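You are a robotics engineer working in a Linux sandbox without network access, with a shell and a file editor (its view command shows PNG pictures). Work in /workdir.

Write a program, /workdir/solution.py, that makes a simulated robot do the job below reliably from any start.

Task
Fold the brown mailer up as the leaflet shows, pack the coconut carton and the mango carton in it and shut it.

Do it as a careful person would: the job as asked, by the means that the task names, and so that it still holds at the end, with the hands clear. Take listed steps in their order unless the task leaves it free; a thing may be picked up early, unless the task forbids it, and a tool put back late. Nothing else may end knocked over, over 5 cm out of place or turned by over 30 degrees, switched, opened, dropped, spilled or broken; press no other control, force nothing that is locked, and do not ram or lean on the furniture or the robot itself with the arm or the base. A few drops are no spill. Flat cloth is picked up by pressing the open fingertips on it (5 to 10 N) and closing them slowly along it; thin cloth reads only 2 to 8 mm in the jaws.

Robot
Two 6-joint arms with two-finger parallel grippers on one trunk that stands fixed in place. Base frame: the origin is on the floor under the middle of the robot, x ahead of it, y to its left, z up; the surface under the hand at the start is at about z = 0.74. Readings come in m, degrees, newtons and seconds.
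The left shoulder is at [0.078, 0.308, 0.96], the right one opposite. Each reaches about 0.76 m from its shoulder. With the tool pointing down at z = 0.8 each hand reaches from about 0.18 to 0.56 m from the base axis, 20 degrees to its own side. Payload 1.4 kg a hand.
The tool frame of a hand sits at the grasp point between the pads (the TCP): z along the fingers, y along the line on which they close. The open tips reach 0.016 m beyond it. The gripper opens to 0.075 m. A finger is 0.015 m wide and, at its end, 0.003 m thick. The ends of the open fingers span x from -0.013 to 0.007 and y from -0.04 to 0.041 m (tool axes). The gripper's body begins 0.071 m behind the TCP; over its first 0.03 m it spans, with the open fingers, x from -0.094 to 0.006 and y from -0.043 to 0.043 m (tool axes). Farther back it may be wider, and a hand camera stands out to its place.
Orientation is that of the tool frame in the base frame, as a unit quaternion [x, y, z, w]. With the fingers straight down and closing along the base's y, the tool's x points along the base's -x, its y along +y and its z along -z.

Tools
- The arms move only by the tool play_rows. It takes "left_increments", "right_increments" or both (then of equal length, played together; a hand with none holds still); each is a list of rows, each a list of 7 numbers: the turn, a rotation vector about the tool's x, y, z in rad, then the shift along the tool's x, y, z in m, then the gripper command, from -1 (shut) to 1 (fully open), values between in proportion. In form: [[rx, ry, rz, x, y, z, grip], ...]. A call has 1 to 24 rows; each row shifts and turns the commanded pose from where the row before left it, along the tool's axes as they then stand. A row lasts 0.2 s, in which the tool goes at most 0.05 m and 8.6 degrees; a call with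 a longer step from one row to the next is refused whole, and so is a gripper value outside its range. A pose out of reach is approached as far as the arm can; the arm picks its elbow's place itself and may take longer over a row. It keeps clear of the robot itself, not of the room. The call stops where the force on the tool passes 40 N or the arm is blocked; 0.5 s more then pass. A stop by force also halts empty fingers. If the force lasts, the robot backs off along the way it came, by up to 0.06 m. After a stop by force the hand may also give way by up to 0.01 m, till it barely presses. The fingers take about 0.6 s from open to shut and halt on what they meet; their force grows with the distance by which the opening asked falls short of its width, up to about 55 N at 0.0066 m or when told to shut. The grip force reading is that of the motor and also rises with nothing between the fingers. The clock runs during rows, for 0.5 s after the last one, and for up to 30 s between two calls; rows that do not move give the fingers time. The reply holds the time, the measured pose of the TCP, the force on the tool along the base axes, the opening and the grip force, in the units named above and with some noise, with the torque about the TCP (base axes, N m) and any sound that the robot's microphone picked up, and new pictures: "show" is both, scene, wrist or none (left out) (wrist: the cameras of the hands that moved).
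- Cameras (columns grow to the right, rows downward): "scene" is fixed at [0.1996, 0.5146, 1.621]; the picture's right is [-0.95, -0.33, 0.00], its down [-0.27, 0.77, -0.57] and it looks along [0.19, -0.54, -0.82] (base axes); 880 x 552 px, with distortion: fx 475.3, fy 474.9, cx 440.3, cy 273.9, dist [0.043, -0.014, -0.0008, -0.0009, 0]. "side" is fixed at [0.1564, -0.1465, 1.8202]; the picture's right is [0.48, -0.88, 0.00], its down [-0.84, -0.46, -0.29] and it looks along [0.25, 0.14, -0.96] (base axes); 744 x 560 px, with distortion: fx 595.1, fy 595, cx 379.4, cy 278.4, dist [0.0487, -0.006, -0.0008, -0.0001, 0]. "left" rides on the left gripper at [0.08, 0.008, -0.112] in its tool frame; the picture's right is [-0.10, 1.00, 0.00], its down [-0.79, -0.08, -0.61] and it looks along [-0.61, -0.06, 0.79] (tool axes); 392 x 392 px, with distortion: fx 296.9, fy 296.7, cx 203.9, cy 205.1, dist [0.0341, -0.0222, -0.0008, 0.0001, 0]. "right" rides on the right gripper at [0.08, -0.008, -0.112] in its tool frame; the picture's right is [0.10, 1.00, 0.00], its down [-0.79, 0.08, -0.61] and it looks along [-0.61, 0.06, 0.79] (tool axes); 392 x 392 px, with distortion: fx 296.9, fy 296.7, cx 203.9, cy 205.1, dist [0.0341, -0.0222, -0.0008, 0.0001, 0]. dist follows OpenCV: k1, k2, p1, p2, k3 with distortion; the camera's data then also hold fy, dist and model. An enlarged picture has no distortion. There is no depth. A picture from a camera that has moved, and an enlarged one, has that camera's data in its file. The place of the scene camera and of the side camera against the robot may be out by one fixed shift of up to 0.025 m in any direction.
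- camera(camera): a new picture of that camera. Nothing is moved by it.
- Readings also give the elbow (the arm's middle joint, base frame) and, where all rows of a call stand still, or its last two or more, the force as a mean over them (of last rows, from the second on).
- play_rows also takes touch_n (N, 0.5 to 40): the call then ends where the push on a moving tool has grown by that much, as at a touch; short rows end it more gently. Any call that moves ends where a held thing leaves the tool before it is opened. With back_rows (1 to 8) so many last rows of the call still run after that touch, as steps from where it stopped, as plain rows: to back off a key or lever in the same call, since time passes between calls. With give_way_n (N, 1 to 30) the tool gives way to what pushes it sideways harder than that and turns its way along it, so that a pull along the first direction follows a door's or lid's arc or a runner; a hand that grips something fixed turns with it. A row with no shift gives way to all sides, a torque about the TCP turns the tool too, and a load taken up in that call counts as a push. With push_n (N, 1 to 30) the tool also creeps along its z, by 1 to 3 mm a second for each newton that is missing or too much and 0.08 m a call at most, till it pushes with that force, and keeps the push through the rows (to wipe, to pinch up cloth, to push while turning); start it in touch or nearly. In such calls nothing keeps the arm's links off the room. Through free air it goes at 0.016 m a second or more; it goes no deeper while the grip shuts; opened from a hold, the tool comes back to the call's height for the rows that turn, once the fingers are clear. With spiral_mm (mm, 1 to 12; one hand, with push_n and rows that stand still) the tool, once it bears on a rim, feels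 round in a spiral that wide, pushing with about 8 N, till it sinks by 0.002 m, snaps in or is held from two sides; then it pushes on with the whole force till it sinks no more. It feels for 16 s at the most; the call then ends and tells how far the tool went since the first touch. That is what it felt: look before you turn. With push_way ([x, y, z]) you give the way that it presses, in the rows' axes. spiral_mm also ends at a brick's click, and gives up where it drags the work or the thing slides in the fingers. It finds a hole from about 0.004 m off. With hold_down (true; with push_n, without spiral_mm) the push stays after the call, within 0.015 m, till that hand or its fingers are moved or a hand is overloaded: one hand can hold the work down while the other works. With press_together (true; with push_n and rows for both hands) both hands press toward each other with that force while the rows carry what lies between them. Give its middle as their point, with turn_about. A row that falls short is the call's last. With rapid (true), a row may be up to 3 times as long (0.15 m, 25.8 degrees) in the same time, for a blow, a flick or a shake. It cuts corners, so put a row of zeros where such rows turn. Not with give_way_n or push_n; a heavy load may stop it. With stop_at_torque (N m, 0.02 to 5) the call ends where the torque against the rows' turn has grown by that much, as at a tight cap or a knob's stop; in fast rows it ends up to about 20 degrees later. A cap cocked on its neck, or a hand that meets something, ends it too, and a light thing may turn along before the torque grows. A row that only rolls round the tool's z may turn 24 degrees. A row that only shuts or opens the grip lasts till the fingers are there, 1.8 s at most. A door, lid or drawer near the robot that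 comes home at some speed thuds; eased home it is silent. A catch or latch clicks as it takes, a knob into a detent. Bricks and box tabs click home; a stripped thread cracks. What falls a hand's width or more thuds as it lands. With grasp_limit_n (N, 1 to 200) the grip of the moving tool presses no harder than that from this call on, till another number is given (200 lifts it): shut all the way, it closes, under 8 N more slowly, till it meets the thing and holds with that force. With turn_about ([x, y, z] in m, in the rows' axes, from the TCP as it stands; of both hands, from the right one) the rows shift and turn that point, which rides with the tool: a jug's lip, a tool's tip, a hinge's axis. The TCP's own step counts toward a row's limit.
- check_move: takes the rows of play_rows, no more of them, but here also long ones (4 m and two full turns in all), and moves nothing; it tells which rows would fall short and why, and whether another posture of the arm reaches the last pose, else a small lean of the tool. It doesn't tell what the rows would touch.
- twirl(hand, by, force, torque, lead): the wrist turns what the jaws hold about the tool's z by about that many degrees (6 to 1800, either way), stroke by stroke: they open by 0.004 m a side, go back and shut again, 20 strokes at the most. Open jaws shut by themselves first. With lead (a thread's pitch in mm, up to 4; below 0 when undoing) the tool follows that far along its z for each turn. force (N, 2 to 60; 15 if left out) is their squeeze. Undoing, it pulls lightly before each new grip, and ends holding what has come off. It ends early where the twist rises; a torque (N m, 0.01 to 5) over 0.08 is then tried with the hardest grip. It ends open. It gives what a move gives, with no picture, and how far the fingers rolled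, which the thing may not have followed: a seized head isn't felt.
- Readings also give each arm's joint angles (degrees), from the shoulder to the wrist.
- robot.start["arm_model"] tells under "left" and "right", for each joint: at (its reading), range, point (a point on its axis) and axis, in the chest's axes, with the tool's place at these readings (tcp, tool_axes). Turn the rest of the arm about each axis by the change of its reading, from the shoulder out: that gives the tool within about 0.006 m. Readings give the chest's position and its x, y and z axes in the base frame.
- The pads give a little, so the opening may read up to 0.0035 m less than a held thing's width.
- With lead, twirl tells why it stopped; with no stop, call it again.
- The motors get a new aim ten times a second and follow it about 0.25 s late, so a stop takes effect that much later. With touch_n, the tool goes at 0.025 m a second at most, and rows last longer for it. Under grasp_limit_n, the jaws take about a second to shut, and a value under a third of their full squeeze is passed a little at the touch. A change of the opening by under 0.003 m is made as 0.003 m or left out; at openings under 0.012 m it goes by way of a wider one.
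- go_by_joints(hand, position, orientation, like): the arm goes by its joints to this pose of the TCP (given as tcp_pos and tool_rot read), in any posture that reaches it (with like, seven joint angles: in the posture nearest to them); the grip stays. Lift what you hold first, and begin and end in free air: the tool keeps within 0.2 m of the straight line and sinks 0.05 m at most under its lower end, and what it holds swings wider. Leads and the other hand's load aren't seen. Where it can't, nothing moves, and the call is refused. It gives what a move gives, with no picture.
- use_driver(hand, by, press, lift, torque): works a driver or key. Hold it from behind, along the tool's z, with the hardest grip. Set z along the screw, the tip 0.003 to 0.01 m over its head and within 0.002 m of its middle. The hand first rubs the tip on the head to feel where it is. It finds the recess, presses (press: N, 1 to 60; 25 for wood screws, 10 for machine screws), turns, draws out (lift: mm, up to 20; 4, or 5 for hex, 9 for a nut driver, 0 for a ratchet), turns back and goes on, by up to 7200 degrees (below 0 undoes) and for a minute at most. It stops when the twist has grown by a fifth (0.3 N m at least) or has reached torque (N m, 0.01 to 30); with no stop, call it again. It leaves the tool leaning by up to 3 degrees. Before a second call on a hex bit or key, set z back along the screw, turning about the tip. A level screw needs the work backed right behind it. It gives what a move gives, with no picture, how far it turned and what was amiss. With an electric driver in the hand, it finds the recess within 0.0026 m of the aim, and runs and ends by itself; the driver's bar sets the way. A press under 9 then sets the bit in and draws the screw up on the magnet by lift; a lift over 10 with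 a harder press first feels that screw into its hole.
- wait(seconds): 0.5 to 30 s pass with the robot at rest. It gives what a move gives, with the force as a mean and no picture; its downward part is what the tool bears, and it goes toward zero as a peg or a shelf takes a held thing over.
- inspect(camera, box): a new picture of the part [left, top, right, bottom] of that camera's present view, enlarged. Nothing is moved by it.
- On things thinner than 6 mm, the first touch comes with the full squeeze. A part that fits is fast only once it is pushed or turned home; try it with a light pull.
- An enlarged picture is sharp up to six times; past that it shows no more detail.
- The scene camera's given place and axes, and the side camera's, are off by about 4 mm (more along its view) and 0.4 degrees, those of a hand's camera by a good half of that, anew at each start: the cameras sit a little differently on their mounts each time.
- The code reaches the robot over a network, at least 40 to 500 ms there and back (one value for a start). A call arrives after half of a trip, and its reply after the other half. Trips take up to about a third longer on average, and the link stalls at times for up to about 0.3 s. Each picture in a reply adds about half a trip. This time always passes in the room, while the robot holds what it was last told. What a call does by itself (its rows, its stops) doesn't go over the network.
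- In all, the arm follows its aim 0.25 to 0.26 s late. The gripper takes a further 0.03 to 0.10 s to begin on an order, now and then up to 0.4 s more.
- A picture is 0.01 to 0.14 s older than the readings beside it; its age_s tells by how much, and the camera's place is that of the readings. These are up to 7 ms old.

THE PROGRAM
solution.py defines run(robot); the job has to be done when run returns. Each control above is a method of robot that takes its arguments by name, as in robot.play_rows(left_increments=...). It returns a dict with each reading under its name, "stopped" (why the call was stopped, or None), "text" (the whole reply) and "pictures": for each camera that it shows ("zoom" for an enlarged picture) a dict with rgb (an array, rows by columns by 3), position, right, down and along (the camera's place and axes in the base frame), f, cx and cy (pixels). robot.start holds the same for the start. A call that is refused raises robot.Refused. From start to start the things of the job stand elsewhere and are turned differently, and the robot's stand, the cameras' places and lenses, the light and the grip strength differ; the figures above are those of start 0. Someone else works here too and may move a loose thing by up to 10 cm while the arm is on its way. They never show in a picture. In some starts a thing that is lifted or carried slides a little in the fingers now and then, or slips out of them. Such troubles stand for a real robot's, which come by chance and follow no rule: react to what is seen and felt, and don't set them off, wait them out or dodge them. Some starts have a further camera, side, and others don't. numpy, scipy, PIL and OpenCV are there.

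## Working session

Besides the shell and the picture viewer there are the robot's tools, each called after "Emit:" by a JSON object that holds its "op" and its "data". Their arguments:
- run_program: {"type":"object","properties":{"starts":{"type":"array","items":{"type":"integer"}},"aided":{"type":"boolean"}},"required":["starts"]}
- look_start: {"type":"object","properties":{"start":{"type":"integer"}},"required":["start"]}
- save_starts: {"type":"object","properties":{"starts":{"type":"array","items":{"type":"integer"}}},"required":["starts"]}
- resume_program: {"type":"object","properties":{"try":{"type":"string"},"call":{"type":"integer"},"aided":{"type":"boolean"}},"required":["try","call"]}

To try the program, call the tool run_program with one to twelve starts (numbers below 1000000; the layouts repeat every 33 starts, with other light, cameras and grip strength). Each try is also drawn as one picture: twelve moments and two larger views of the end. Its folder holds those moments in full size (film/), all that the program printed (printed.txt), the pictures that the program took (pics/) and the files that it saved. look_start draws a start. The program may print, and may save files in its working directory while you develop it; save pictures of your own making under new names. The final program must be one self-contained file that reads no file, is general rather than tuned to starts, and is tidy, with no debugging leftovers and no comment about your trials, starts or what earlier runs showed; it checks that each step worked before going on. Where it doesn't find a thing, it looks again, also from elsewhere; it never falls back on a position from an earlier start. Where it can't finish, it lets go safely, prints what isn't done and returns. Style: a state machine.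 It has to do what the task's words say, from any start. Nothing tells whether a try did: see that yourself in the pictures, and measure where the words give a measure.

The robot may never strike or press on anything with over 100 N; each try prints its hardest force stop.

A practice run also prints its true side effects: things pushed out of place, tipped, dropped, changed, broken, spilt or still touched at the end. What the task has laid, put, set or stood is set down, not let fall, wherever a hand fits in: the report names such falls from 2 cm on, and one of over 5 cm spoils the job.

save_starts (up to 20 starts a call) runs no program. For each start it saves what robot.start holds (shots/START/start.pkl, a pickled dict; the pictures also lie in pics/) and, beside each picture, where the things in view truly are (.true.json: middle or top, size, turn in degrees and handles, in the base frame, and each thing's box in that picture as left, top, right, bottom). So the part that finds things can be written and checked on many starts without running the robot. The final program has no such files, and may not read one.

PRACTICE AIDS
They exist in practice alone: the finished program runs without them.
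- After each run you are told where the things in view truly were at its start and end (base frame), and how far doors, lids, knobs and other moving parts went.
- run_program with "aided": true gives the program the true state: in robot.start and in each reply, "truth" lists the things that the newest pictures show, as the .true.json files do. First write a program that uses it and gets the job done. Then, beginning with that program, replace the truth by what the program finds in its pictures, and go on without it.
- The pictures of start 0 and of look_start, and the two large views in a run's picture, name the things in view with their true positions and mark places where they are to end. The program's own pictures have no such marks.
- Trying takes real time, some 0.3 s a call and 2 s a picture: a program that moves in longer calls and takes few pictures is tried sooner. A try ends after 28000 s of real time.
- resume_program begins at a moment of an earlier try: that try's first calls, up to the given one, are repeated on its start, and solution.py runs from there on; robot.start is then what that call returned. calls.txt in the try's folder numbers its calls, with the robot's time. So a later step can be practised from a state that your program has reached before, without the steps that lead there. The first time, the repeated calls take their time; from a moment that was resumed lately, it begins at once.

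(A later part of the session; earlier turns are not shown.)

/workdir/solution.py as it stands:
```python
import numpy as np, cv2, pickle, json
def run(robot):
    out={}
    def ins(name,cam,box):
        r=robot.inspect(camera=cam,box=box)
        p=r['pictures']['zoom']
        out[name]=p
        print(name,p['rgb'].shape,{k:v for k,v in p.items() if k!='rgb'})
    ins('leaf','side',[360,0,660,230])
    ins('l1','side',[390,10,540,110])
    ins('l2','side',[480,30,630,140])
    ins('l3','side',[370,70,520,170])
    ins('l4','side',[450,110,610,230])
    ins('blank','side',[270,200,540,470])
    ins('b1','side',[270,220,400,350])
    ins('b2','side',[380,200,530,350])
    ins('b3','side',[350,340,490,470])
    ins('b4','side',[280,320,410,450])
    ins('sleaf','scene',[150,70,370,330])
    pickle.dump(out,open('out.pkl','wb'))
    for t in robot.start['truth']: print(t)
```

Emit:
{"op": "run_program", "data": {"starts": [0], "aided": true}}

```text
start 0: the program ran to its end; ended at 7 s after 11 calls; force stops 0; side effects: none; picture: runs/003_start0/film.png
truly, at the start (base frame, m): brown mailer middle [0.341, -0.045, 0.741], turned -112.0 degrees; coconut carton middle [0.597, 0.165, 0.75], turned 138.0 degrees; brown mailer inside top [0.345, -0.047, 0.743], turned -112.0 degrees; mango carton middle [0.528, -0.393, 0.75], turned 57.0 degrees; brown mailer left inner wall middle [0.414, 0.135, 0.741], turned to 0.0 degrees (shut 90.0, open 0.0); brown mailer right inner wall middle [0.269, -0.225, 0.741], turned to 0.0 degrees (shut 90.0, open 0.0); brown mailer left front ear middle [0.304, 0.094, 0.741], turned to -0.0 degrees (shut 90.0, open 0.0); brown mailer left wall top middle [0.401, 0.103, 0.741], turned to 0.0 degrees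 (shut 90.0, open 0.0); brown mailer right wall top middle [0.282, -0.193, 0.741], turned to 0.0 degrees (shut 90.0, open 0.0); brown mailer left outer wall middle [0.388, 0.071, 0.741], turned to -0.0 degrees (shut 90.0, open 0.0); brown mailer right back ear middle [0.379, -0.184, 0.741], turned to 0.0 degrees (shut 90.0, open 0.0)
truly, at the end (base frame, m): brown mailer middle [0.341, -0.045, 0.741], turned -112.0 degrees; coconut carton middle [0.597, 0.165, 0.75], turned 138.0 degrees; brown mailer inside top [0.345, -0.047, 0.743], turned -112.0 degrees; mango carton middle [0.528, -0.393, 0.75], turned 57.0 degrees; brown mailer left inner wall middle [0.414, 0.135, 0.741], turned to 0.0 degrees (shut 90.0, open 0.0); brown mailer right inner wall middle [0.269, -0.225, 0.741], turned to 0.0 degrees (shut 90.0, open 0.0); brown mailer left front ear middle [0.304, 0.094, 0.741], turned to -0.0 degrees (shut 90.0, open 0.0); brown mailer left wall top middle [0.401, 0.103, 0.741], turned to 0.0 degrees (shut 90.0, open 0.0); brown mailer right wall top middle [0.282, -0.193, 0.741], turned to 0.0 degrees (shut 90.0, open 0.0); brown mailer left outer wall middle [0.388, 0.071, 0.741], turned to -0.0 degrees (shut 90.0, open 0.0); brown mailer right back ear middle [0.379, -0.184, 0.741], turned to 0.0 degrees (shut 90.0, open 0.0)
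truly, parts that move: brown mailer left inner wall turns from 90 (shut) to 0 (open) degrees: 0 at the start, 0 to 0 on the way, 0 at the end; brown mailer right inner wall turns from 90 (shut) to 0 (open) degrees: 0 at the start, 0 to 0 on the way, 0 at the end; brown mailer left front ear turns from 90 (shut) to 0 (open) degrees: -0 at the start, -0 to -0 on the way, -0 at the end; brown mailer left wall top turns from 90 (shut) to 0 (open) degrees: 0 at the start, 0 to 0 on the way, 0 at the end; brown mailer right wall top turns from 90 (shut) to 0 (open) degrees: 0 at the start, 0 to 0 on the way, 0 at the end; brown mailer left outer wall turns from 90 (shut) to 0 (open) degrees: -0 at the start, -0 to -0 on the way, -0 at the end; brown mailer right back ear turns from 90 (shut) to 0 (open) degrees: 0 at the start, 0 to 0 on the way, 0 at the end
) {'position': array([ 0.1564, -0.1465,  1.8202]), 'right': array([ 0.4761, -0.8794,  0.    ]), 'down': array([-0.842 , -0.4559, -0.2886]), 'along': array([ 0.2538,  0.1374, -0.9574]), 'f': 2595.0, 'cx': 521.6, 'cy': -181.4, 'age_s': 0.019}
sleaf (548, 880, 3) {'position': array([0.1996, 0.5146, 1.621 ]), 'right': array([-0.9451, -0.3269,  0.    ]), 'down': array([-0.2679,  0.7744, -0.5732]), 'along': array([ 0.1874, -0.5417, -0.8194]), 'f': 1009.7, 'cx': 817.4, 'cy': 429.3, 'age_s': 0.041}
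{'name': 'brown mailer', 'centre': [0.341, -0.045, 0.741], 'size': [0.186, 0.113, 0.003], 'yaw': -112.0, 'tilt': 0, 'foot_top_z': [0.74, 0.743]}
{'name': 'coconut carton', 'centre': [0.597, 0.165, 0.75], 'size': [0.108, 0.046, 0.021], 'yaw': 138.0, 'tilt': 0, 'foot_top_z': [0.74, 0.761]}
{'name': 'brown mailer inside', 'top': [0.345, -0.047, 0.743], 'size': [0.142, 0.086], 'yaw': -112.0}
{'name': 'mango carton', 'centre': [0.528, -0.393, 0.75], 'size': [0.108, 0.046, 0.021], 'yaw': 57.0, 'tilt': 0, 'foot_top_z': [0.74, 0.761]}
{'name': 'brown mailer left inner wall', 'centre': [0.414, 0.135, 0.741], 'handles': [[0.423, 0.156, 0.741]], 'moves': 'turns', 'axis': [0.93, -0.37, 0.0], 'pivot': [0.403, 0.106, 0.741], 'now': 0.0, 'shut_open': [90.0, 0.0]}
{'name': 'brown mailer right inner wall', 'centre': [0.269, -0.225, 0.741], 'handles': [[0.26, -0.247, 0.741]], 'moves': 'turns', 'axis': [-0.93, 0.37, 0.0], 'pivot': [0.28, -0.196, 0.741], 'now': 0.0, 'shut_open': [90.0, 0.0]}
{'name': 'brown mailer left front ear', 'centre': [0.304, 0.094, 0.741], 'handles': [[0.315, 0.11, 0.741]], 'moves': 'turns', 'axis': [0.93, -0.37, 0.0], 'pivot': [0.293, 0.071, 0.741], 'now': -0.0, 'shut_open': [90.0, 0.0]}
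{'name': 'brown mailer left wall top', 'centre': [0.401, 0.103, 0.741], 'moves': 'turns', 'axis': [0.93, -0.37, 0.0], 'pivot': [0.4, 0.1, 0.741], 'now': 0.0, 'shut_open': [90.0, 0.0]}
{'name': 'brown mailer right wall top', 'centre': [0.282, -0.193, 0.741], 'moves': 'turns', 'axis': [-0.93, 0.37, 0.0], 'pivot': [0.283, -0.19, 0.741], 'now': 0.0, 'shut_open': [90.0, 0.0]}
{'name': 'brown mailer left outer wall', 'centre': [0.388, 0.071, 0.741], 'moves': 'turns', 'axis': [0.93, -0.37, 0.0], 'pivot': [0.376, 0.041, 0.741], 'now': -0.0, 'shut_open': [90.0, 0.0]}
{'name': 'brown mailer right back ear', 'centre': [0.379, -0.184, 0.741], 'handles': [[0.368, -0.201, 0.741]], 'moves': 'turns', 'axis': [-0.93, 0.37, 0.0], 'pivot': [0.39, -0.162, 0.741], 'now': 0.0, 'shut_open': [90.0, 0.0]}
```

```bash
cd /workdir; ls -R runs/003_start0 | head -50; cat runs/003_start0/calls.txt; python3 -c "
import pickle,cv2,numpy as np
o=pickle.load(open('runs/003_start0/out.pkl','rb'))
for k,v in o.items(): print(k,v['rgb'].shape)
g=np.vstack([np.hstack([o['l1']['rgb'],o['l2']['rgb']]),np.hstack([o['l3']['rgb'],o['l4']['rgb']])])
cv2.imwrite('/tmp/a.png',g[:,:,::-1])
cv2.imwrite('/tmp/b.png',o['blank']['rgb'][:,:,::-1])
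"
```

```text
runs/003_start0:
calls.txt
film
film.png
out.pkl
pics
printed.txt
solution.py

runs/003_start0/film:
00_0s.png
01_0s.png
02_0s.png
03_5s.png
04_5s.png
05_5s.png
06_5s.png
07_5s.png
08_5s.png
09_7s.png
10_7s.png
11_7s.png

runs/003_start0/pics:
000_left.json
000_left.png
000_right.json
000_right.png
000_scene.json
000_scene.png
000_side.json
000_side.png
001_zoom.json
001_zoom.png
002_zoom.json
002_zoom.png
003_zoom.json
003_zoom.png
004_zoom.json
004_zoom.png
005_zoom.json
005_zoom.png
006_zoom.json
006_zoom.png
007_zoom.json
007_zoom.png
008_zoom.json
008_zoom.png
009_zoom.json
009_zoom.png
1 0.3 s inspect
2 0.9 s inspect
3 1.5 s inspect
4 2.1 s inspect
5 2.6 s inspect
6 3.2 s inspect
7 3.8 s inspect
8 4.4 s inspect
9 5.0 s inspect
10 5.5 s inspect
11 6.2 s inspect
leaf (564, 744, 3)
l1 (564, 744, 3)
l2 (564, 744, 3)
l3 (564, 744, 3)
l4 (564, 744, 3)
blank (564, 744, 3)
b1 (564, 744, 3)
b2 (564, 744, 3)
b3 (564, 744, 3)
b4 (564, 744, 3)
sleaf (548, 880, 3)
```

View /tmp/a.png

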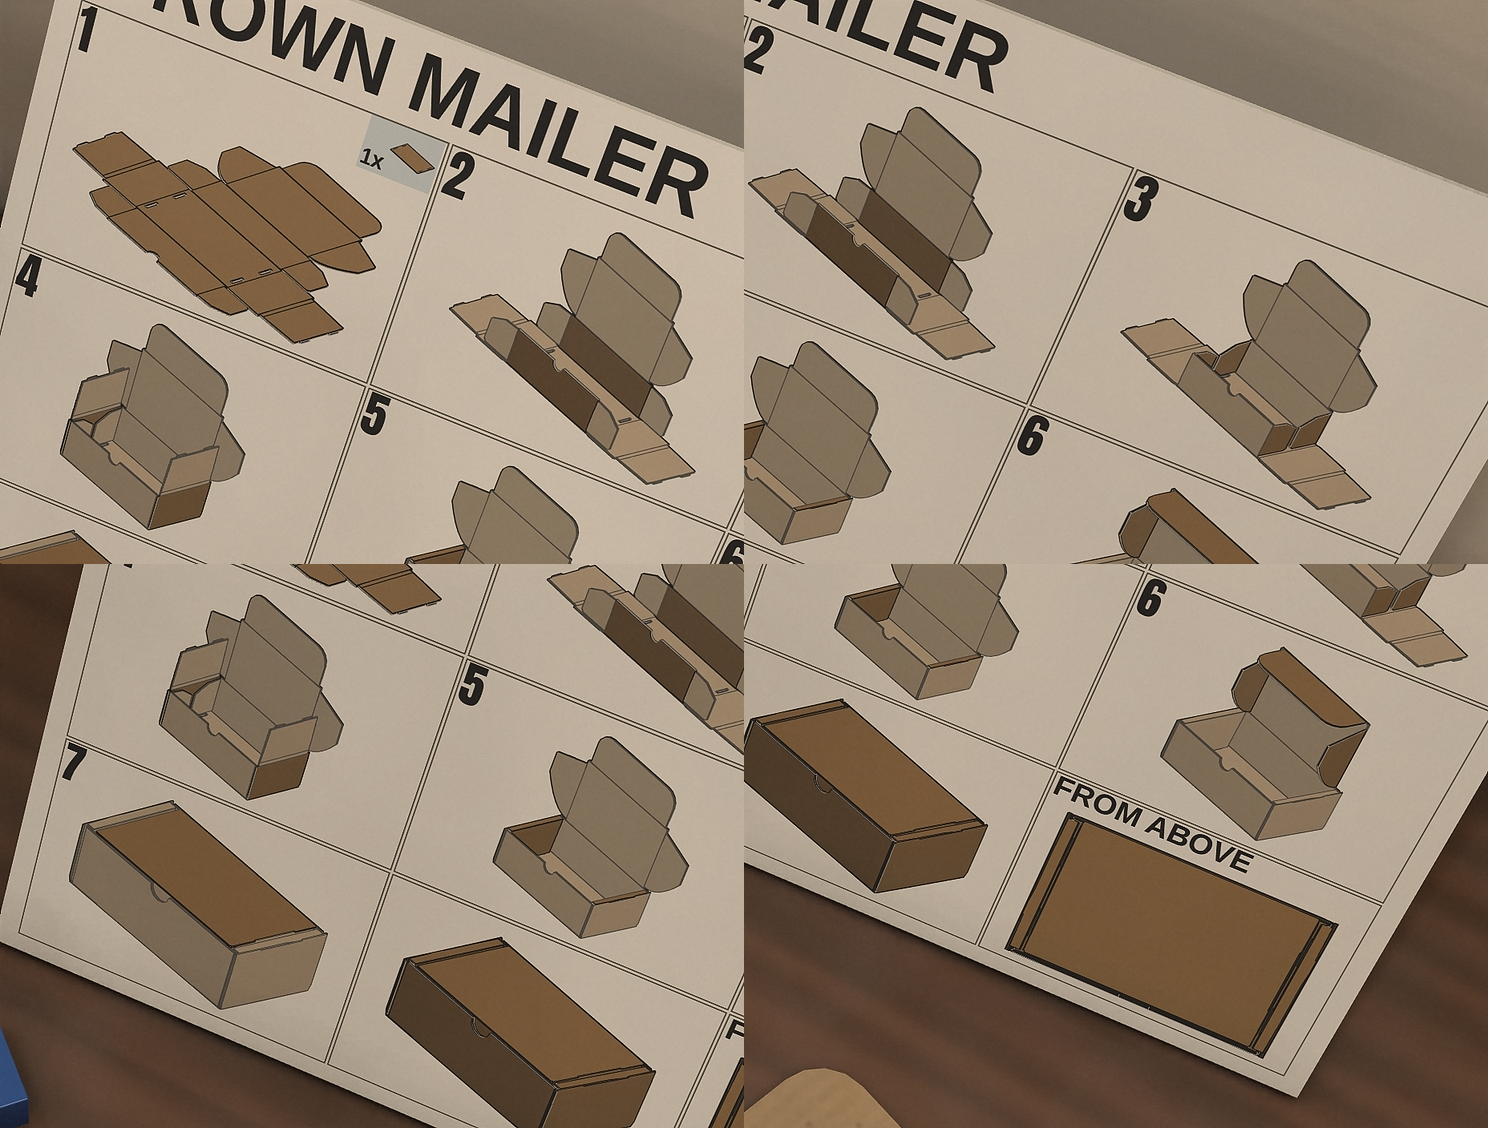

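```bash
cd /workdir; mkdir -p dev; cat > dev/util.py <<'E'
import numpy as np, cv2, pickle, json, glob
def project(p,P):
    P=np.asarray(P,float)
    d=P-np.asarray(p['position'])
    x=d@np.asarray(p['right']);y=d@np.asarray(p['down']);z=d@np.asarray(p['along'])
    x=x/z;y=y/z
    if 'dist' in p:
        k1,k2,p1,p2,k3=p['dist'];r2=x*x+y*y
        s=1+k1*r2+k2*r2*r2+k3*r2**3
        x,y=x*s+2*p1*x*y+p2*(r2+2*x*x),y*s+p1*(r2+2*y*y)+2*p2*x*y
    return np.stack([p['f']*x+p['cx'],p.get('fy',p['f'])*y+p['cy']],-1)
def rect(p,c,yaw,ur,vr,res,z=0.743):
    a=np.radians(yaw);U=np.array([np.cos(a),np.sin(a),0]);V=np.array([-np.sin(a),np.cos(a),0])
    u=np.arange(ur[0],ur[1],res);v=np.arange(vr[1],vr[0],-res)
    uu,vv=np.meshgrid(u,v)
    P=np.array([c[0],c[1],z])+uu[...,None]*U+vv[...,None]*V
    m=project(p,P).astype(np.float32)
    return cv2.remap(p['rgb'],m[...,0],m[...,1],cv2.INTER_LINEAR)
E
python3 -c "
import sys;sys.path.insert(0,'dev')
from util import *
o=pickle.load(open('runs/003_start0/out.pkl','rb'))
res=0.00035
im=rect(o['blank'],[0.341,-0.045],-112,(-0.25,0.25),(-0.15,0.32),res).copy()
for k in range(-24,25,2):
    x=int(round((k/100+0.25)/res)); cv2.line(im,(x,0),(x,12),(255,255,0),1); cv2.putText(im,str(k*10),(x-12,24),0,0.35,(255,255,0))
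for k in range(-14,32,2):
    y=int(round((0.32-k/100)/res)); cv2.line(im,(0,y),(12,y),(255,255,0),1); cv2.putText(im,str(k*10),(14,y+4),0,0.35,(255,255,0))
cv2.imwrite('/tmp/a.png',im[:,:,::-1])
"
```

```text
(no output)
```

View /tmp/a.png

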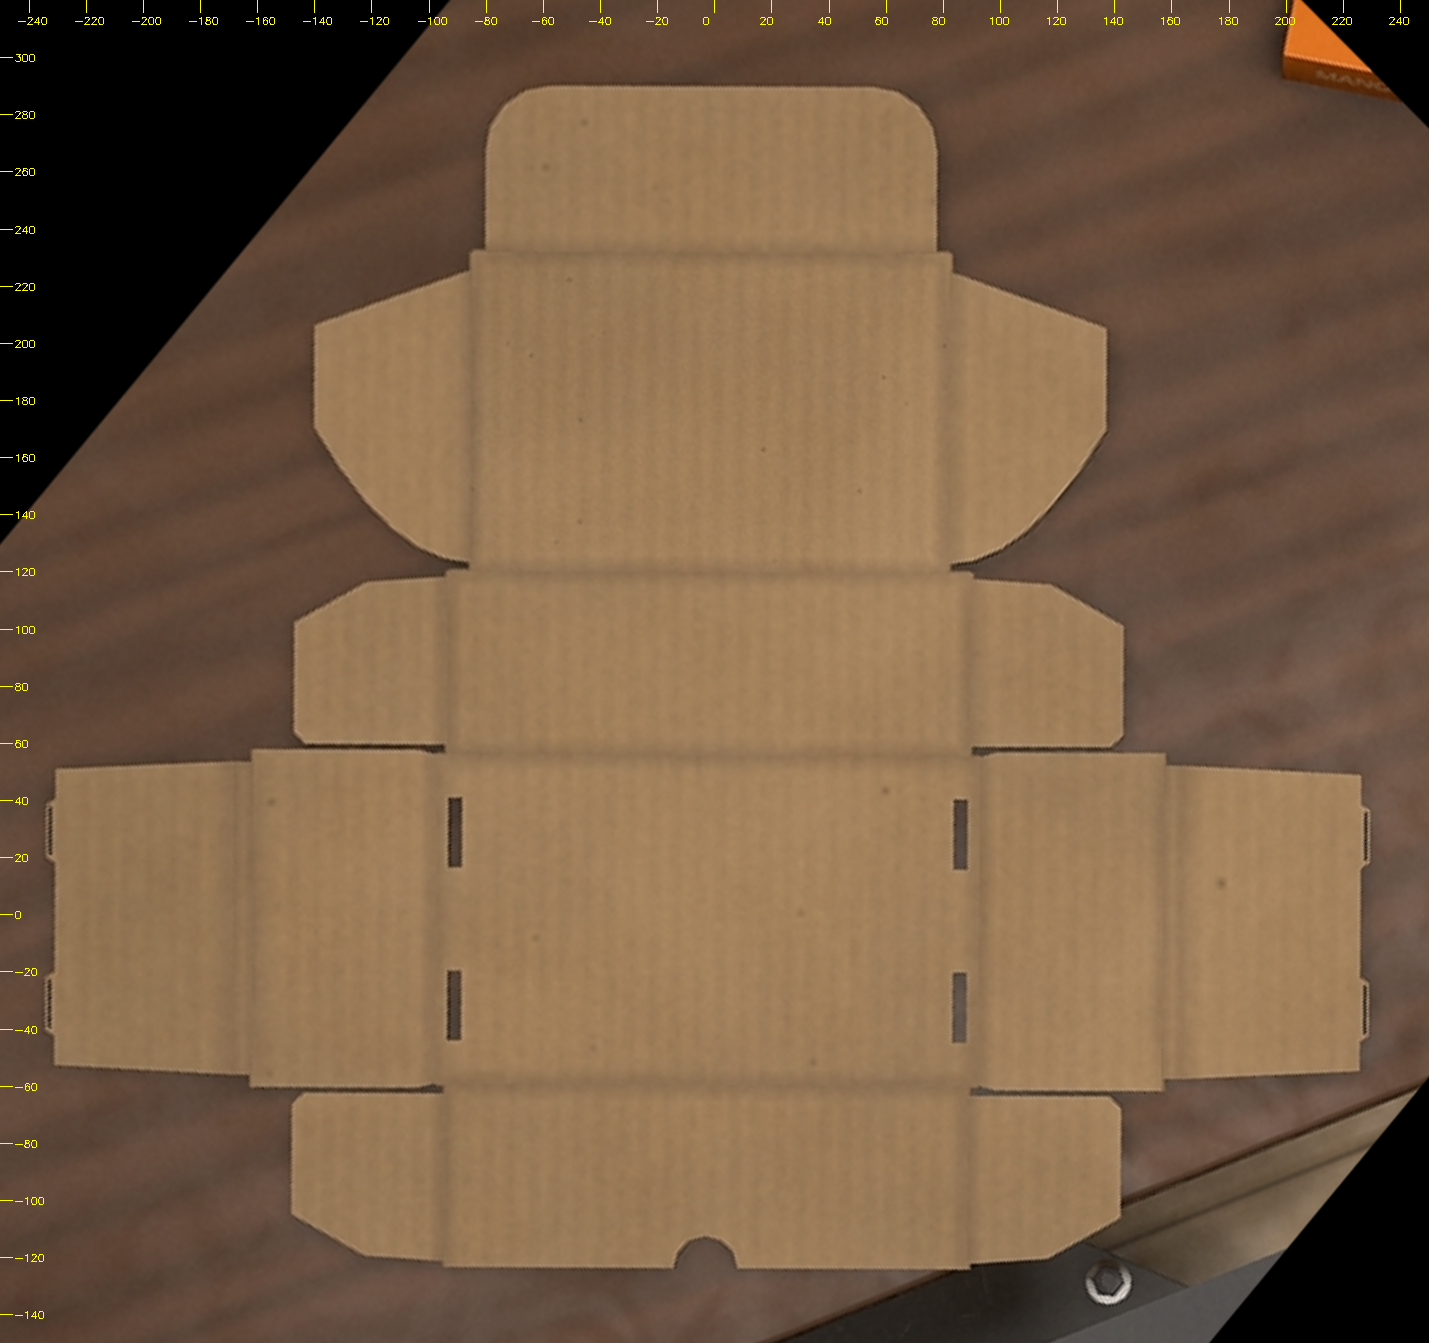

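```bash
cd /workdir; pip list 2>/dev/null | head -30; which gcc g++ cc; cat > dev/lib0.py <<'E'
import numpy as np, cv2, pickle, json, time
from scipy.spatial.transform import Rotation as Rot
np.set_printoptions(precision=4,suppress=True,linewidth=170)
DOWN=np.array([[-1.,0,0],[0,1,0],[0,0,-1]])
def Rz(a): return Rot.from_euler('z',a,degrees=True).as_matrix()
def Ry(a): return Rot.from_euler('y',a,degrees=True).as_matrix()
def Rx(a): return Rot.from_euler('x',a,degrees=True).as_matrix()
class Rig:
    def __init__(s,robot):
        s.robot=robot; s.r=robot.start; s.out={}
        s.cmd={h:s.pose(h) for h in('left','right')}
        s.grip={h:s.r[h+'_finger_gap']/0.075*2-1 for h in('left','right')}
    def pose(s,h): return np.array(s.r[h+'_tcp_pos']),Rot.from_quat(s.r[h+'_tool_rot']).as_matrix()
    def rows(s,h,way,n):
        p,R=s.cmd[h]; rows=[]
        for (p1,R1,g),k in zip(way,n):
            p0,R0=p,R; rv=Rot.from_matrix(R0.T@R1).as_rotvec()
            for i in range(1,k+1):
                q=p0+(p1-p0)*i/k; Q=R0@Rot.from_rotvec(rv*i/k).as_matrix()
                rows.append([*map(float,rv/k),*map(float,R.T@(q-p)),float(g)]); p,R=q,Q
        return rows,(p,R)
    def go(s,h,p=None,R=None,g=None,step=0.04,still=0,**kw):
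        p0,R0=s.cmd[h]
        p=p0 if p is None else np.array(p,float); R=R0 if R is None else R
        if g is not None: s.grip[h]=g
        n=max(1,int(np.ceil(max(np.linalg.norm(p-p0)/step,Rot.from_matrix(R0.T@R).magnitude()/0.14))))
        rows,end=s.rows(h,[(p,R,s.grip[h])],[n])
        rows+=[[0]*6+[s.grip[h]]]*still
        for i in range(0,len(rows),24):
            s.r=s.robot.play_rows(**{h+'_increments':rows[i:i+24]},**kw)
            if s.r['stopped']: break
        s.cmd[h]=end
        s.log(h)
        return s.r['stopped']
    def log(s,h):
        p,R=s.pose(h);pc,Rc=s.cmd[h]
        print(f"{s.r['time_s']:.1f} {h[0]} p",p,'err',np.round((p-pc)*1000,1),np.round(np.degrees(Rot.from_matrix(R@Rc.T).as_rotvec()),1),'F',s.r[h+'_contact_force'],'gap',s.r[h+'_finger_gap'],s.r['stopped'] or '')
    def zoom(s,name,cam,P,half):
        p=s.robot.start['pictures'][cam] if 'pictures' in s.robot.start and cam in s.robot.start['pictures'] else s.cams[cam]
        c=project(p,P); w=half*p['f']/((np.array(P)-p['position'])@p['along'])
        H,W=p['rgb'].shape[:2]
        box=[max(0,c[0]-w),max(0,c[1]-w*H/W),min(W,c[0]+w),min(H,c[1]+w*H/W)]
        r=s.robot.inspect(camera=cam,box=[int(b) for b in box])
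        s.out[name]=dict(r['pictures']['zoom'],left=s.pose('left'),right_=s.pose('right'),truth=r.get('truth'))
        return r
    def save(s): pickle.dump(s.out,open('out.pkl','wb'))
def project(p,P):
    P=np.asarray(P,float)
    d=P-np.asarray(p['position'])
    x=d@np.asarray(p['right']);y=d@np.asarray(p['down']);z=d@np.asarray(p['along'])
    x=x/z;y=y/z
    if 'dist' in p:
        k1,k2,p1,p2,k3=p['dist'];r2=x*x+y*y
        s=1+k1*r2+k2*r2*r2+k3*r2**3
        x,y=x*s+2*p1*x*y+p2*(r2+2*x*x),y*s+p1*(r2+2*y*y)+2*p2*x*y
    return np.stack([p['f']*x+p['cx'],p.get('fy',p['f'])*y+p['cy']],-1)
E
cat dev/lib0.py > solution.py; cat >> solution.py <<'E'
def run(robot):
    s=Rig(robot)
    h='right'
    s.go(h,[0.35,-0.2,0.95],DOWN)
    print(s.r['text'])
    s.go(h,still=2)
    s.go(h,still=2)
    # gripper views: tool horizontal, seen from above
    R=Ry(-90)@DOWN
    s.go(h,[0.55,-0.15,1.0],R)
    s.zoom('a','side',[0.5,-0.15,1.0],0.13)
    s.go(h,[0.55,-0.15,1.0],R@Rz(90))
    s.zoom('b','side',[0.5,-0.15,1.0],0.13)
    s.go(h,g=-1,still=3)
    s.zoom('b2','side',[0.53,-0.15,1.0],0.06)
    s.go(h,[0.55,-0.15,1.0],R)
    s.zoom('c','side',[0.5,-0.15,1.0],0.13)
    s.zoom('d','side',[0.53,-0.15,1.0],0.06)
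    s.go(h,[0.35,-0.33,0.85],DOWN)
    s.go(h,[0.35,-0.33,0.79],DOWN)
    s.go(h,[0.35,-0.33,0.73],DOWN,touch_n=4)
    print(s.r['text'])
    s.go(h,still=2)
    s.go(h,still=2)
    s.cmd[h]=s.pose(h)
    s.go(h,s.cmd[h][0]+[0,0,0.03],still=2)
    s.save()
E
time true
```

```text
which: no gcc in (/usr/local/sbin:/usr/local/bin:/usr/sbin:/usr/bin:/sbin:/bin)
which: no g++ in (/usr/local/sbin:/usr/local/bin:/usr/sbin:/usr/bin:/sbin:/bin)
which: no cc in (/usr/local/sbin:/usr/local/bin:/usr/sbin:/usr/bin:/sbin:/bin)

real	0m0.000s
user	0m0.000s
sys	0m0.000s
```

Emit:
{"op": "run_program", "data": {"starts": [0], "aided": true}}

```text
start 0: the program ran to its end; ended at 33 s after 18 calls; force stops 0; side effects: none; picture: runs/004_start0/film.png
truly, at the start (base frame, m): brown mailer middle [0.341, -0.045, 0.741], turned -112.0 degrees; coconut carton middle [0.597, 0.165, 0.75], turned 138.0 degrees; brown mailer inside top [0.345, -0.047, 0.743], turned -112.0 degrees; mango carton middle [0.528, -0.393, 0.75], turned 57.0 degrees; brown mailer left inner wall middle [0.414, 0.135, 0.741], turned to 0.0 degrees (shut 90.0, open 0.0); brown mailer right inner wall middle [0.269, -0.225, 0.741], turned to 0.0 degrees (shut 90.0, open 0.0); brown mailer left front ear middle [0.304, 0.094, 0.741], turned to -0.0 degrees (shut 90.0, open 0.0); brown mailer left wall top middle [0.401, 0.103, 0.741], turned to 0.0 degrees (shut 90.0, open 0.0); brown mailer right wall top middle [0.282, -0.193, 0.741], turned to 0.0 degrees (shut 90.0, open 0.0); brown mailer left outer wall middle [0.388, 0.071, 0.741], turned to -0.0 degrees (shut 90.0, open 0.0); brown mailer right back ear middle [0.379, -0.184, 0.741], turned to 0.0 degrees (shut 90.0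, open 0.0)
truly, at the end (base frame, m): brown mailer middle [0.341, -0.045, 0.741], turned -112.0 degrees; coconut carton middle [0.597, 0.165, 0.75], turned 138.0 degrees; brown mailer inside top [0.345, -0.047, 0.743], turned -112.0 degrees; mango carton middle [0.528, -0.393, 0.75], turned 57.0 degrees; brown mailer right inner wall middle [0.269, -0.225, 0.741], turned to 0.0 degrees (shut 90.0, open 0.0); brown mailer right back ear middle [0.379, -0.184, 0.741], turned to 0.0 degrees (shut 90.0, open 0.0); brown mailer right wall top middle [0.282, -0.193, 0.741], turned to 0.0 degrees (shut 90.0, open 0.0); brown mailer right lid wing middle [0.464, -0.208, 0.741], turned to 0.0 degrees (shut 90.0, open 0.0); brown mailer right outer wall middle [0.295, -0.161, 0.741], turned to -0.0 degrees (shut 90.0, open 0.0); brown mailer right front ear middle [0.218, -0.119, 0.741], turned to -0.0 degrees (shut 90.0, open 0.0); brown mailer back wall middle [0.423, -0.078, 0.741], turned to -0.0 degrees (shut 90.0, open 0.0); brown mailer lid middle [0.503, -0.11, 0.741], turned to -0.0 degrees (shut 90.0, open 0.0); brown mailer tuck flap middle [0.58, -0.141, 0.741], turned to -0.0 degrees (shut 90.0, open 0.0); brown mailer front wall middle [0.26, -0.012, 0.741], turned to 0.0 degrees (shut 90.0, open 0.0); brown mailer left lid wing middle [0.543, -0.013, 0.741], turned to 0.0 degrees (shut 90.0, open 0.0); brown mailer left back ear middle [0.465, 0.029, 0.741], turned to 0.0 degrees (shut 90.0, open 0.0)
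truly, parts that move: brown mailer left inner wall turns from 90 (shut) to 0 (open) degrees: 0 at the start, 0 to 0 on the way, 0 at the end; brown mailer right inner wall turns from 90 (shut) to 0 (open) degrees: 0 at the start, 0 to 0 on the way, 0 at the end; brown mailer left front ear turns from 90 (shut) to 0 (open) degrees: -0 at the start, -0 to -0 on the way, -0 at the end; brown mailer left wall top turns from 90 (shut) to 0 (open) degrees: 0 at the start, 0 to 0 on the way, 0 at the end; brown mailer right wall top turns from 90 (shut) to 0 (open) degrees: 0 at the start, 0 to 0 on the way, 0 at the end; brown mailer left outer wall turns from 90 (shut) to 0 (open) degrees: -0 at the start, -0 to -0 on the way, -0 at the end; brown mailer right back ear turns from 90 (shut) to 0 (open) degrees: 0 at the start, 0 to 0 on the way, 0 at the end; brown mailer right outer wall turns from 90 (shut) to 0 (open) degrees: -0 at the start, -0 to -0 on the way, -0 at the end
 1.2129]
right joints allow a turn about the tool's z of: [100.0, -140.0]
chest position: [0.0002, 0.0, 0.96]
chest axes: [[1.0, 0.0, 0.0], [0.0, 1.0, 0.0], [0.0, 0.0, 1.0]]
4.2 r p [ 0.3503 -0.2002  0.9489] err [ 0.3 -0.2 -1.1] [ 0.3 -0.3  0.6] F [-2.7, 0.4, -0.1] gap 0.075 
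5.8 r p [ 0.3504 -0.2002  0.949 ] err [ 0.4 -0.2 -1. ] [ 0.3 -0.3  0.6] F [-2.0, -0.6, -0.7] gap 0.075 
9.1 r p [ 0.5463 -0.1493  0.9878] err [ -3.7   0.7 -12.2] [-0.2  3.2  0.2] F [0.7, -1.1, 0.7] gap 0.075 
13.0 r p [ 0.5503 -0.1505  0.9964] err [ 0.3 -0.5 -3.6] [-2.1  0.7 -0.2] F [-0.6, 0.8, 1.7] gap 0.075 
15.7 r p [ 0.5496 -0.1497  0.9991] err [-0.4  0.3 -0.9] [-0.6  0.2 -0.1] F [-1.6, -0.1, 0.5] gap 0.0 
19.4 r p [ 0.55   -0.1473  1.0032] err [0.  2.7 3.2] [ 2.3 -0.6  0.6] F [-1.1, -0.3, -0.4] gap 0.0 
23.9 r p [ 0.3555 -0.33    0.8495] err [ 5.5  0.  -0.5] [-0.2 -1.4 -0.7] F [-2.3, 0.5, -0.9] gap 0.0 
25.1 r p [ 0.3444 -0.3287  0.7928] err [-5.6  1.3  2.8] [ 0.   1.4 -0.2] F [0.6, 0.4, 0.0] gap 0.0 
28.0 r p [ 0.3489 -0.3296  0.7558] err [-1.1  0.4 25.8] [-0.1  0.5 -0.3] F [2.8, -0.5, 1.1] gap 0.0 stopped in row 2 (right hand): the force on the tool changed by as much as was asked; the commanded pose now lies on the row's line, as far along as the tool got
time_s: 28.0
left_tcp_pos: [0.2849, 0.4275, 0.9824]
left_tool_rot: [-0.005, 1.0, 0.003, -0.005]
left_contact_force: [0.1, 0.6, 0.8]
left_torque: [-0.01, -0.01, 0.02]
left_finger_gap: 0.075
left_grasp_force: 0.1
left_joint angles: [-25.1, 5.9, 0.0, 97.9, 76.6, 90.5, -24.5]
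left_elbow: [0.1029, 0.3199, 1.2231]
right_tcp_pos: [0.3489, -0.3296, 0.7558]
right_tool_rot: [0.003, 1.0, -0.001, -0.004]
right_contact_force: [2.8, -0.5, 1.1]
right_torque: [0.0, -0.01, 0.01]
right_finger_gap: 0.0
right_grasp_force: 39.3
right_joint angles: [-5.1, 33.3, 0.0, 117.7, 29.5, 90.2, -4.7]
right_elbow: [0.2239, -0.3139, 1.181]
right joints allow a turn about the tool's z of: [130.0, -120.0]
chest position: [0.0002, 0.0, 0.96]
chest axes: [[1.0, 0.0, 0.0], [0.0, 1.0, 0.0], [0.0, 0.0, 1.0]]
stopped in row 2 (right hand): the force on the tool changed by as much as was asked; the commanded pose now lies on the row's line, as far along as the tool got
29.5 r p [ 0.3491 -0.3291  0.7558] err [-0.9  0.9 25.8] [-0.1  0.5 -0.2] F [0.7, -0.6, -0.1] gap 0.0 
31.1 r p [ 0.3491 -0.3291  0.7558] err [-0.9  0.9 25.8] [-0.1  0.3 -0.2] F [0.5, -0.7, 0.1] gap 0.0 
32.6 r p [ 0.3502 -0.3295  0.7838] err [ 1.1 -0.4 -2. ] [-0.  -0.2  0. ] F [0.2, 0.6, -1.3] gap 0.0
```

```bash
cd /workdir; head -30 runs/004_start0/printed.txt | cut -c1-200 | head -3; python3 -c "
import pickle,cv2,numpy as np
o=pickle.load(open('runs/004_start0/out.pkl','rb'))
g=np.vstack([np.hstack([o['a']['rgb'],o['b']['rgb']]),np.hstack([o['b2']['rgb'],o['d']['rgb']])])
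g=(255*(g/255.)**0.6).astype(np.uint8)
cv2.imwrite('/tmp/a.png',g[:,:,::-1])
for k,v in o.items(): print(k,v['f'],v['right_'][0],[t['name'][6:] for t in v['truth'] or []])
"
```

```text
2.8 r p [ 0.3512 -0.2013  0.9485] err [ 1.2 -1.3 -1.5] [ 0.3 -0.6  1.5] F [-1.4, -0.4, -1.3] gap 0.075 
time_s: 2.8
left_tcp_pos: [0.2848, 0.4275, 0.9823]
a 2503.0 [ 0.5463 -0.1493  0.9878] ['mailer', 't carton', 'mailer inside', 'carton', 'mailer tuck flap', 'mailer lid', 'mailer right lid wing', 'mailer left lid wing', 'mailer back wall', 'mailer right back ear', ' leaflet', 'mailer left back ear', 'mailer right outer wall', 'mailer right wall top', 'mailer left outer wall', 'mailer right inner wall']
b 2503.0 [ 0.5503 -0.1505  0.9964] ['mailer', 't carton', 'mailer inside', 'carton', 'mailer tuck flap', 'mailer lid', 'mailer right lid wing', 'mailer left lid wing', 'mailer back wall', 'mailer right back ear', ' leaflet', 'mailer left back ear', 'mailer right outer wall', 'mailer right wall top', 'mailer left outer wall', 'mailer right inner wall']
b2 5492.1 [ 0.5496 -0.1497  0.9991] ['mailer', 't carton', 'mailer inside', 'carton', 'mailer tuck flap', 'mailer lid', 'mailer right lid wing', 'mailer left lid wing', 'mailer back wall', 'mailer right back ear', ' leaflet', 'mailer left back ear', 'mailer right outer wall', 'mailer right wall top', 'mailer left outer wall', 'mailer right inner wall']
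c 2503.0 [ 0.55   -0.1473  1.0032] ['mailer', 't carton', 'mailer inside', 'carton', 'mailer tuck flap', 'mailer lid', 'mailer right lid wing', 'mailer left lid wing', 'mailer back wall', 'mailer right back ear', ' leaflet', 'mailer left back ear', 'mailer right outer wall', 'mailer right wall top', 'mailer left outer wall', 'mailer right inner wall']
d 5492.1 [ 0.55   -0.1473  1.0032] ['mailer', 't carton', 'mailer inside', 'carton', 'mailer tuck flap', 'mailer lid', 'mailer right lid wing', 'mailer left lid wing', 'mailer back wall', 'mailer right back ear', ' leaflet', 'mailer left back ear', 'mailer right outer wall', 'mailer right wall top', 'mailer left outer wall', 'mailer right inner wall']
```

View /tmp/a.png

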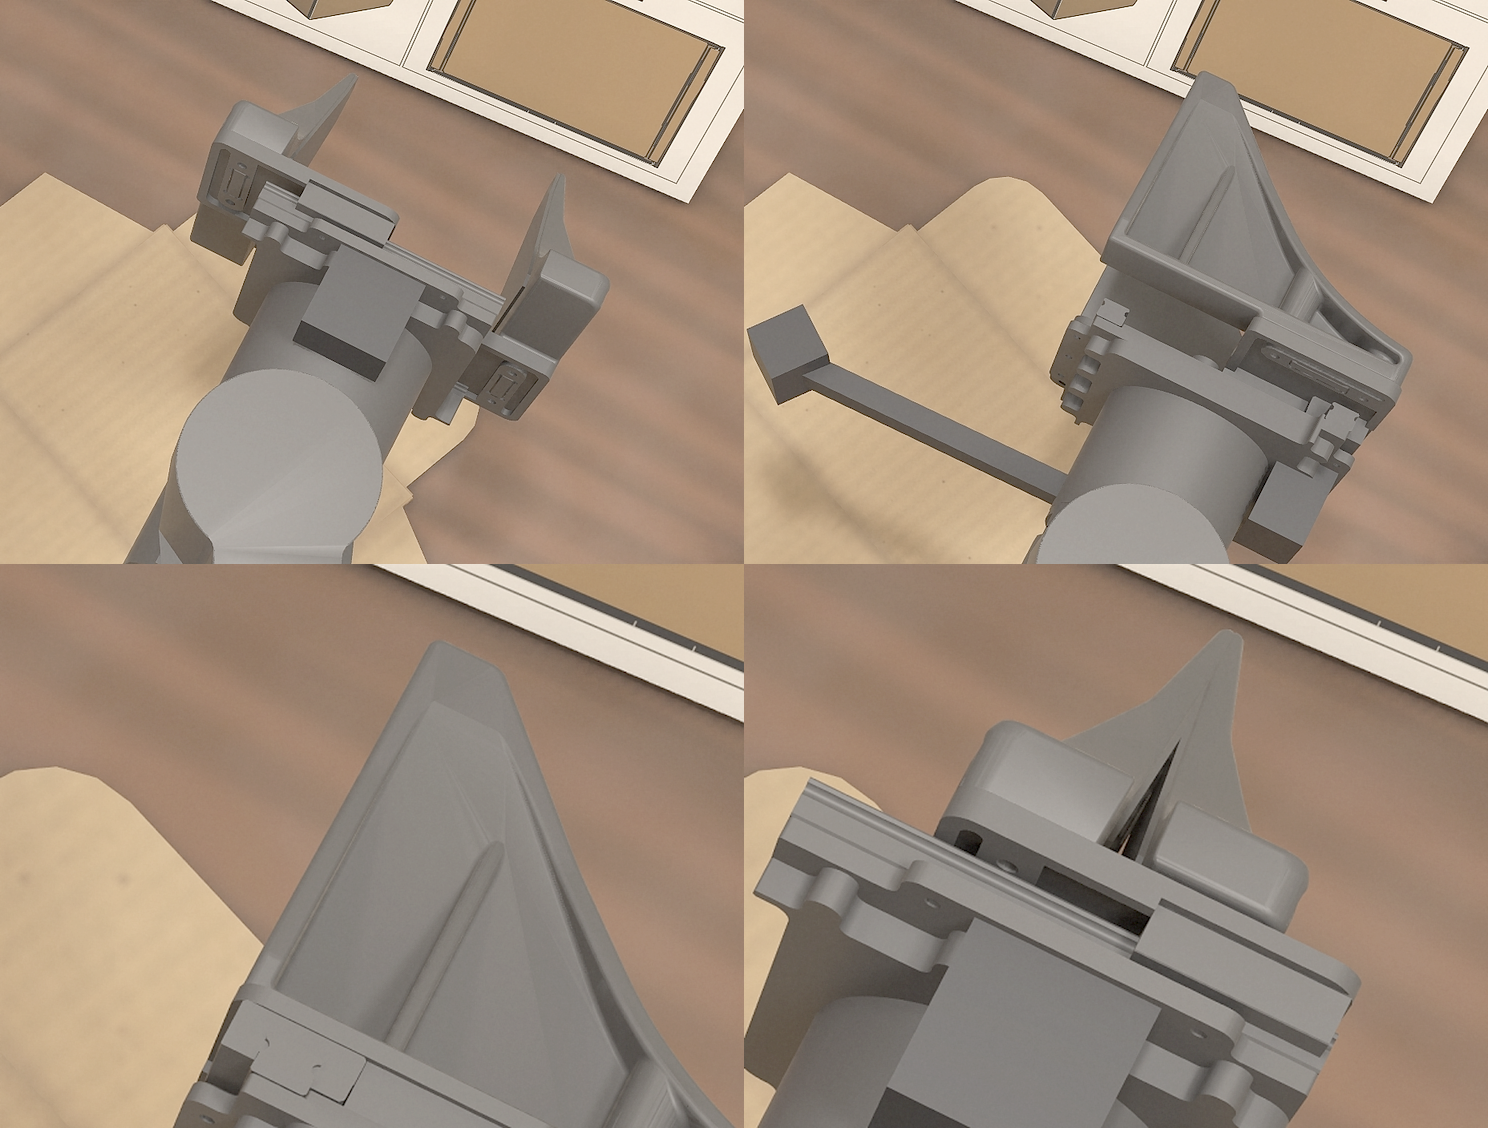

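```bash
cd /workdir; cat >> dev/lib0.py <<'E'
def unit(v): v=np.array(v,float); return v/np.linalg.norm(v)
def tool(z,x):
    z=unit(z); x=unit(np.array(x)-z*(z@np.array(x))); return np.stack([x,np.cross(z,x),z],1)
class Frame:
    def __init__(s,c,yaw): s.c=np.array([c[0],c[1],0.74]); s.R=Rz(yaw)
    def __call__(s,u,v,z): return s.c+s.R@np.array([u,v,z])/1000
    def d(s,u,v,z): return s.R@np.array([u,v,z],float)
def tcp(tip,R,off=(0,0,0.016)): return np.array(tip)-R@np.array(off)
def truth(r): return {t['name'].replace('brown mailer','m'):t for t in r.get('truth') or []}
def angles(r):
    t=truth(r); m=t.get('m')
    return (str(m['centre'])+' %s tilt %s '%(m['yaw'],m['tilt']) if m else '')+' '.join(f"{''.join(w[:2] for w in k.split()[1:])}={v['now']:.0f}" for k,v in sorted(t.items()) if 'now' in v and abs(v['now'])>0.9)
def path(s,h,way,n=None,still=0,**kw):
    rows,end=s.rows(h,[(p,R,s.grip[h]) for p,R in way],n or [1]*len(way))
    rows+=[[0]*6+[s.grip[h]]]*still
    for i in range(0,len(rows),24):
        s.r=s.robot.play_rows(**{h+'_increments':rows[i:i+24]},**kw)
        if s.r['stopped']: break
    s.cmd[h]=end; s.log(h)
def touch(s,h,d,f=4):
    p0,R=s.cmd[h]; d=np.array(d,float)
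    st=s.go(h,p0+d,step=0.005,touch_n=f)
    if st:
        e=unit(d); s.cmd[h]=(p0+e*((s.pose(h)[0]-p0)@e),R)
    return st
E
cat dev/lib0.py > solution.py; cat >> solution.py <<'E'
def run(robot):
    s=Rig(robot)
    m=truth(robot.start)['m']; B=Frame(m['centre'],m['yaw'])
    L,R_='left','right'
    Rr=Rz(30)@DOWN
    s.go(R_,tcp(B(40,0,120),Rr),Rr,g=-1)
    s.go(R_,tcp(B(40,0,25),Rr),Rr)
    touch(s,R_,[0,0,-0.04])
    for k in range(3):
        s.go(R_,s.cmd[R_][0]-[0,0,0.003],still=3)
    Rl=tool([0,0,-1],B.d(0,-1,0))
    s.go(L,tcp(B(-250,0,100),Rl),Rl,g=-1)
    s.go(L,tcp(B(-250,0,20),Rl),Rl)
    touch(s,L,[0,0,-0.04])
    z0=s.cmd[L][0][2]-0.756
    s.zoom('a','side',B(-200,0,0),0.1)
    s.go(L,tcp(B(-228,0,z0*1000),Rl),step=0.005,still=2)
    s.zoom('b','side',B(-200,0,0),0.1)
    def arc(a0,a1,r):
        way=[(tcp(B(-93-r*np.cos(a),0,z0*1000+r*np.sin(a)),Rl),Rl) for a in np.radians(np.arange(a0,a1+.1,2.5))]
        path(s,L,way,still=2)
        print(angles(s.zoom('arc%d'%a1,'side',B(-150,0,30),0.16)))
    arc(2.5,10,135)
    arc(12.5,30,135)
    arc(32.5,60,135)
    s.go(L,s.cmd[L][0]+B.d(-0.08,0,0.03))
    print(angles(s.zoom('rel','side',B(-150,0,30),0.16)))
    robot.wait(seconds=5)
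    print(angles(s.zoom('rel2','side',B(-150,0,30),0.16)))
    s.save()
E
cat > dev/sheet.py <<'E'
import sys,pickle,cv2,numpy as np,glob
run=sorted(glob.glob('/workdir/runs/*'))[-1] if sys.argv[1]=='-' else glob.glob('/workdir/runs/%s*'%sys.argv[1])[0]
o=pickle.load(open(run+'/out.pkl','rb'))
cols=int(sys.argv[2]); W=int(sys.argv[3]); keys=sys.argv[4:] or list(o)
H=int(W*0.72); ims=[]
for k in keys:
    im=o[k]['rgb']; sc=min(W/im.shape[1],H/im.shape[0]); im=cv2.resize(im,None,fx=sc,fy=sc,interpolation=cv2.INTER_AREA)
    im=(255*(im/255.)**0.75).astype(np.uint8)
    c=np.zeros((H,W,3),np.uint8); c[:im.shape[0],:im.shape[1]]=im[:H,:W]
    cv2.putText(c,k,(4,16),0,0.55,(255,255,0),2); ims.append(c)
while len(ims)%cols: ims.append(np.zeros((H,W,3),np.uint8))
cv2.imwrite('/tmp/a.png',np.vstack([np.hstack(ims[i:i+cols]) for i in range(0,len(ims),cols)])[:,:,::-1])
E
```

```text
(no output)
```

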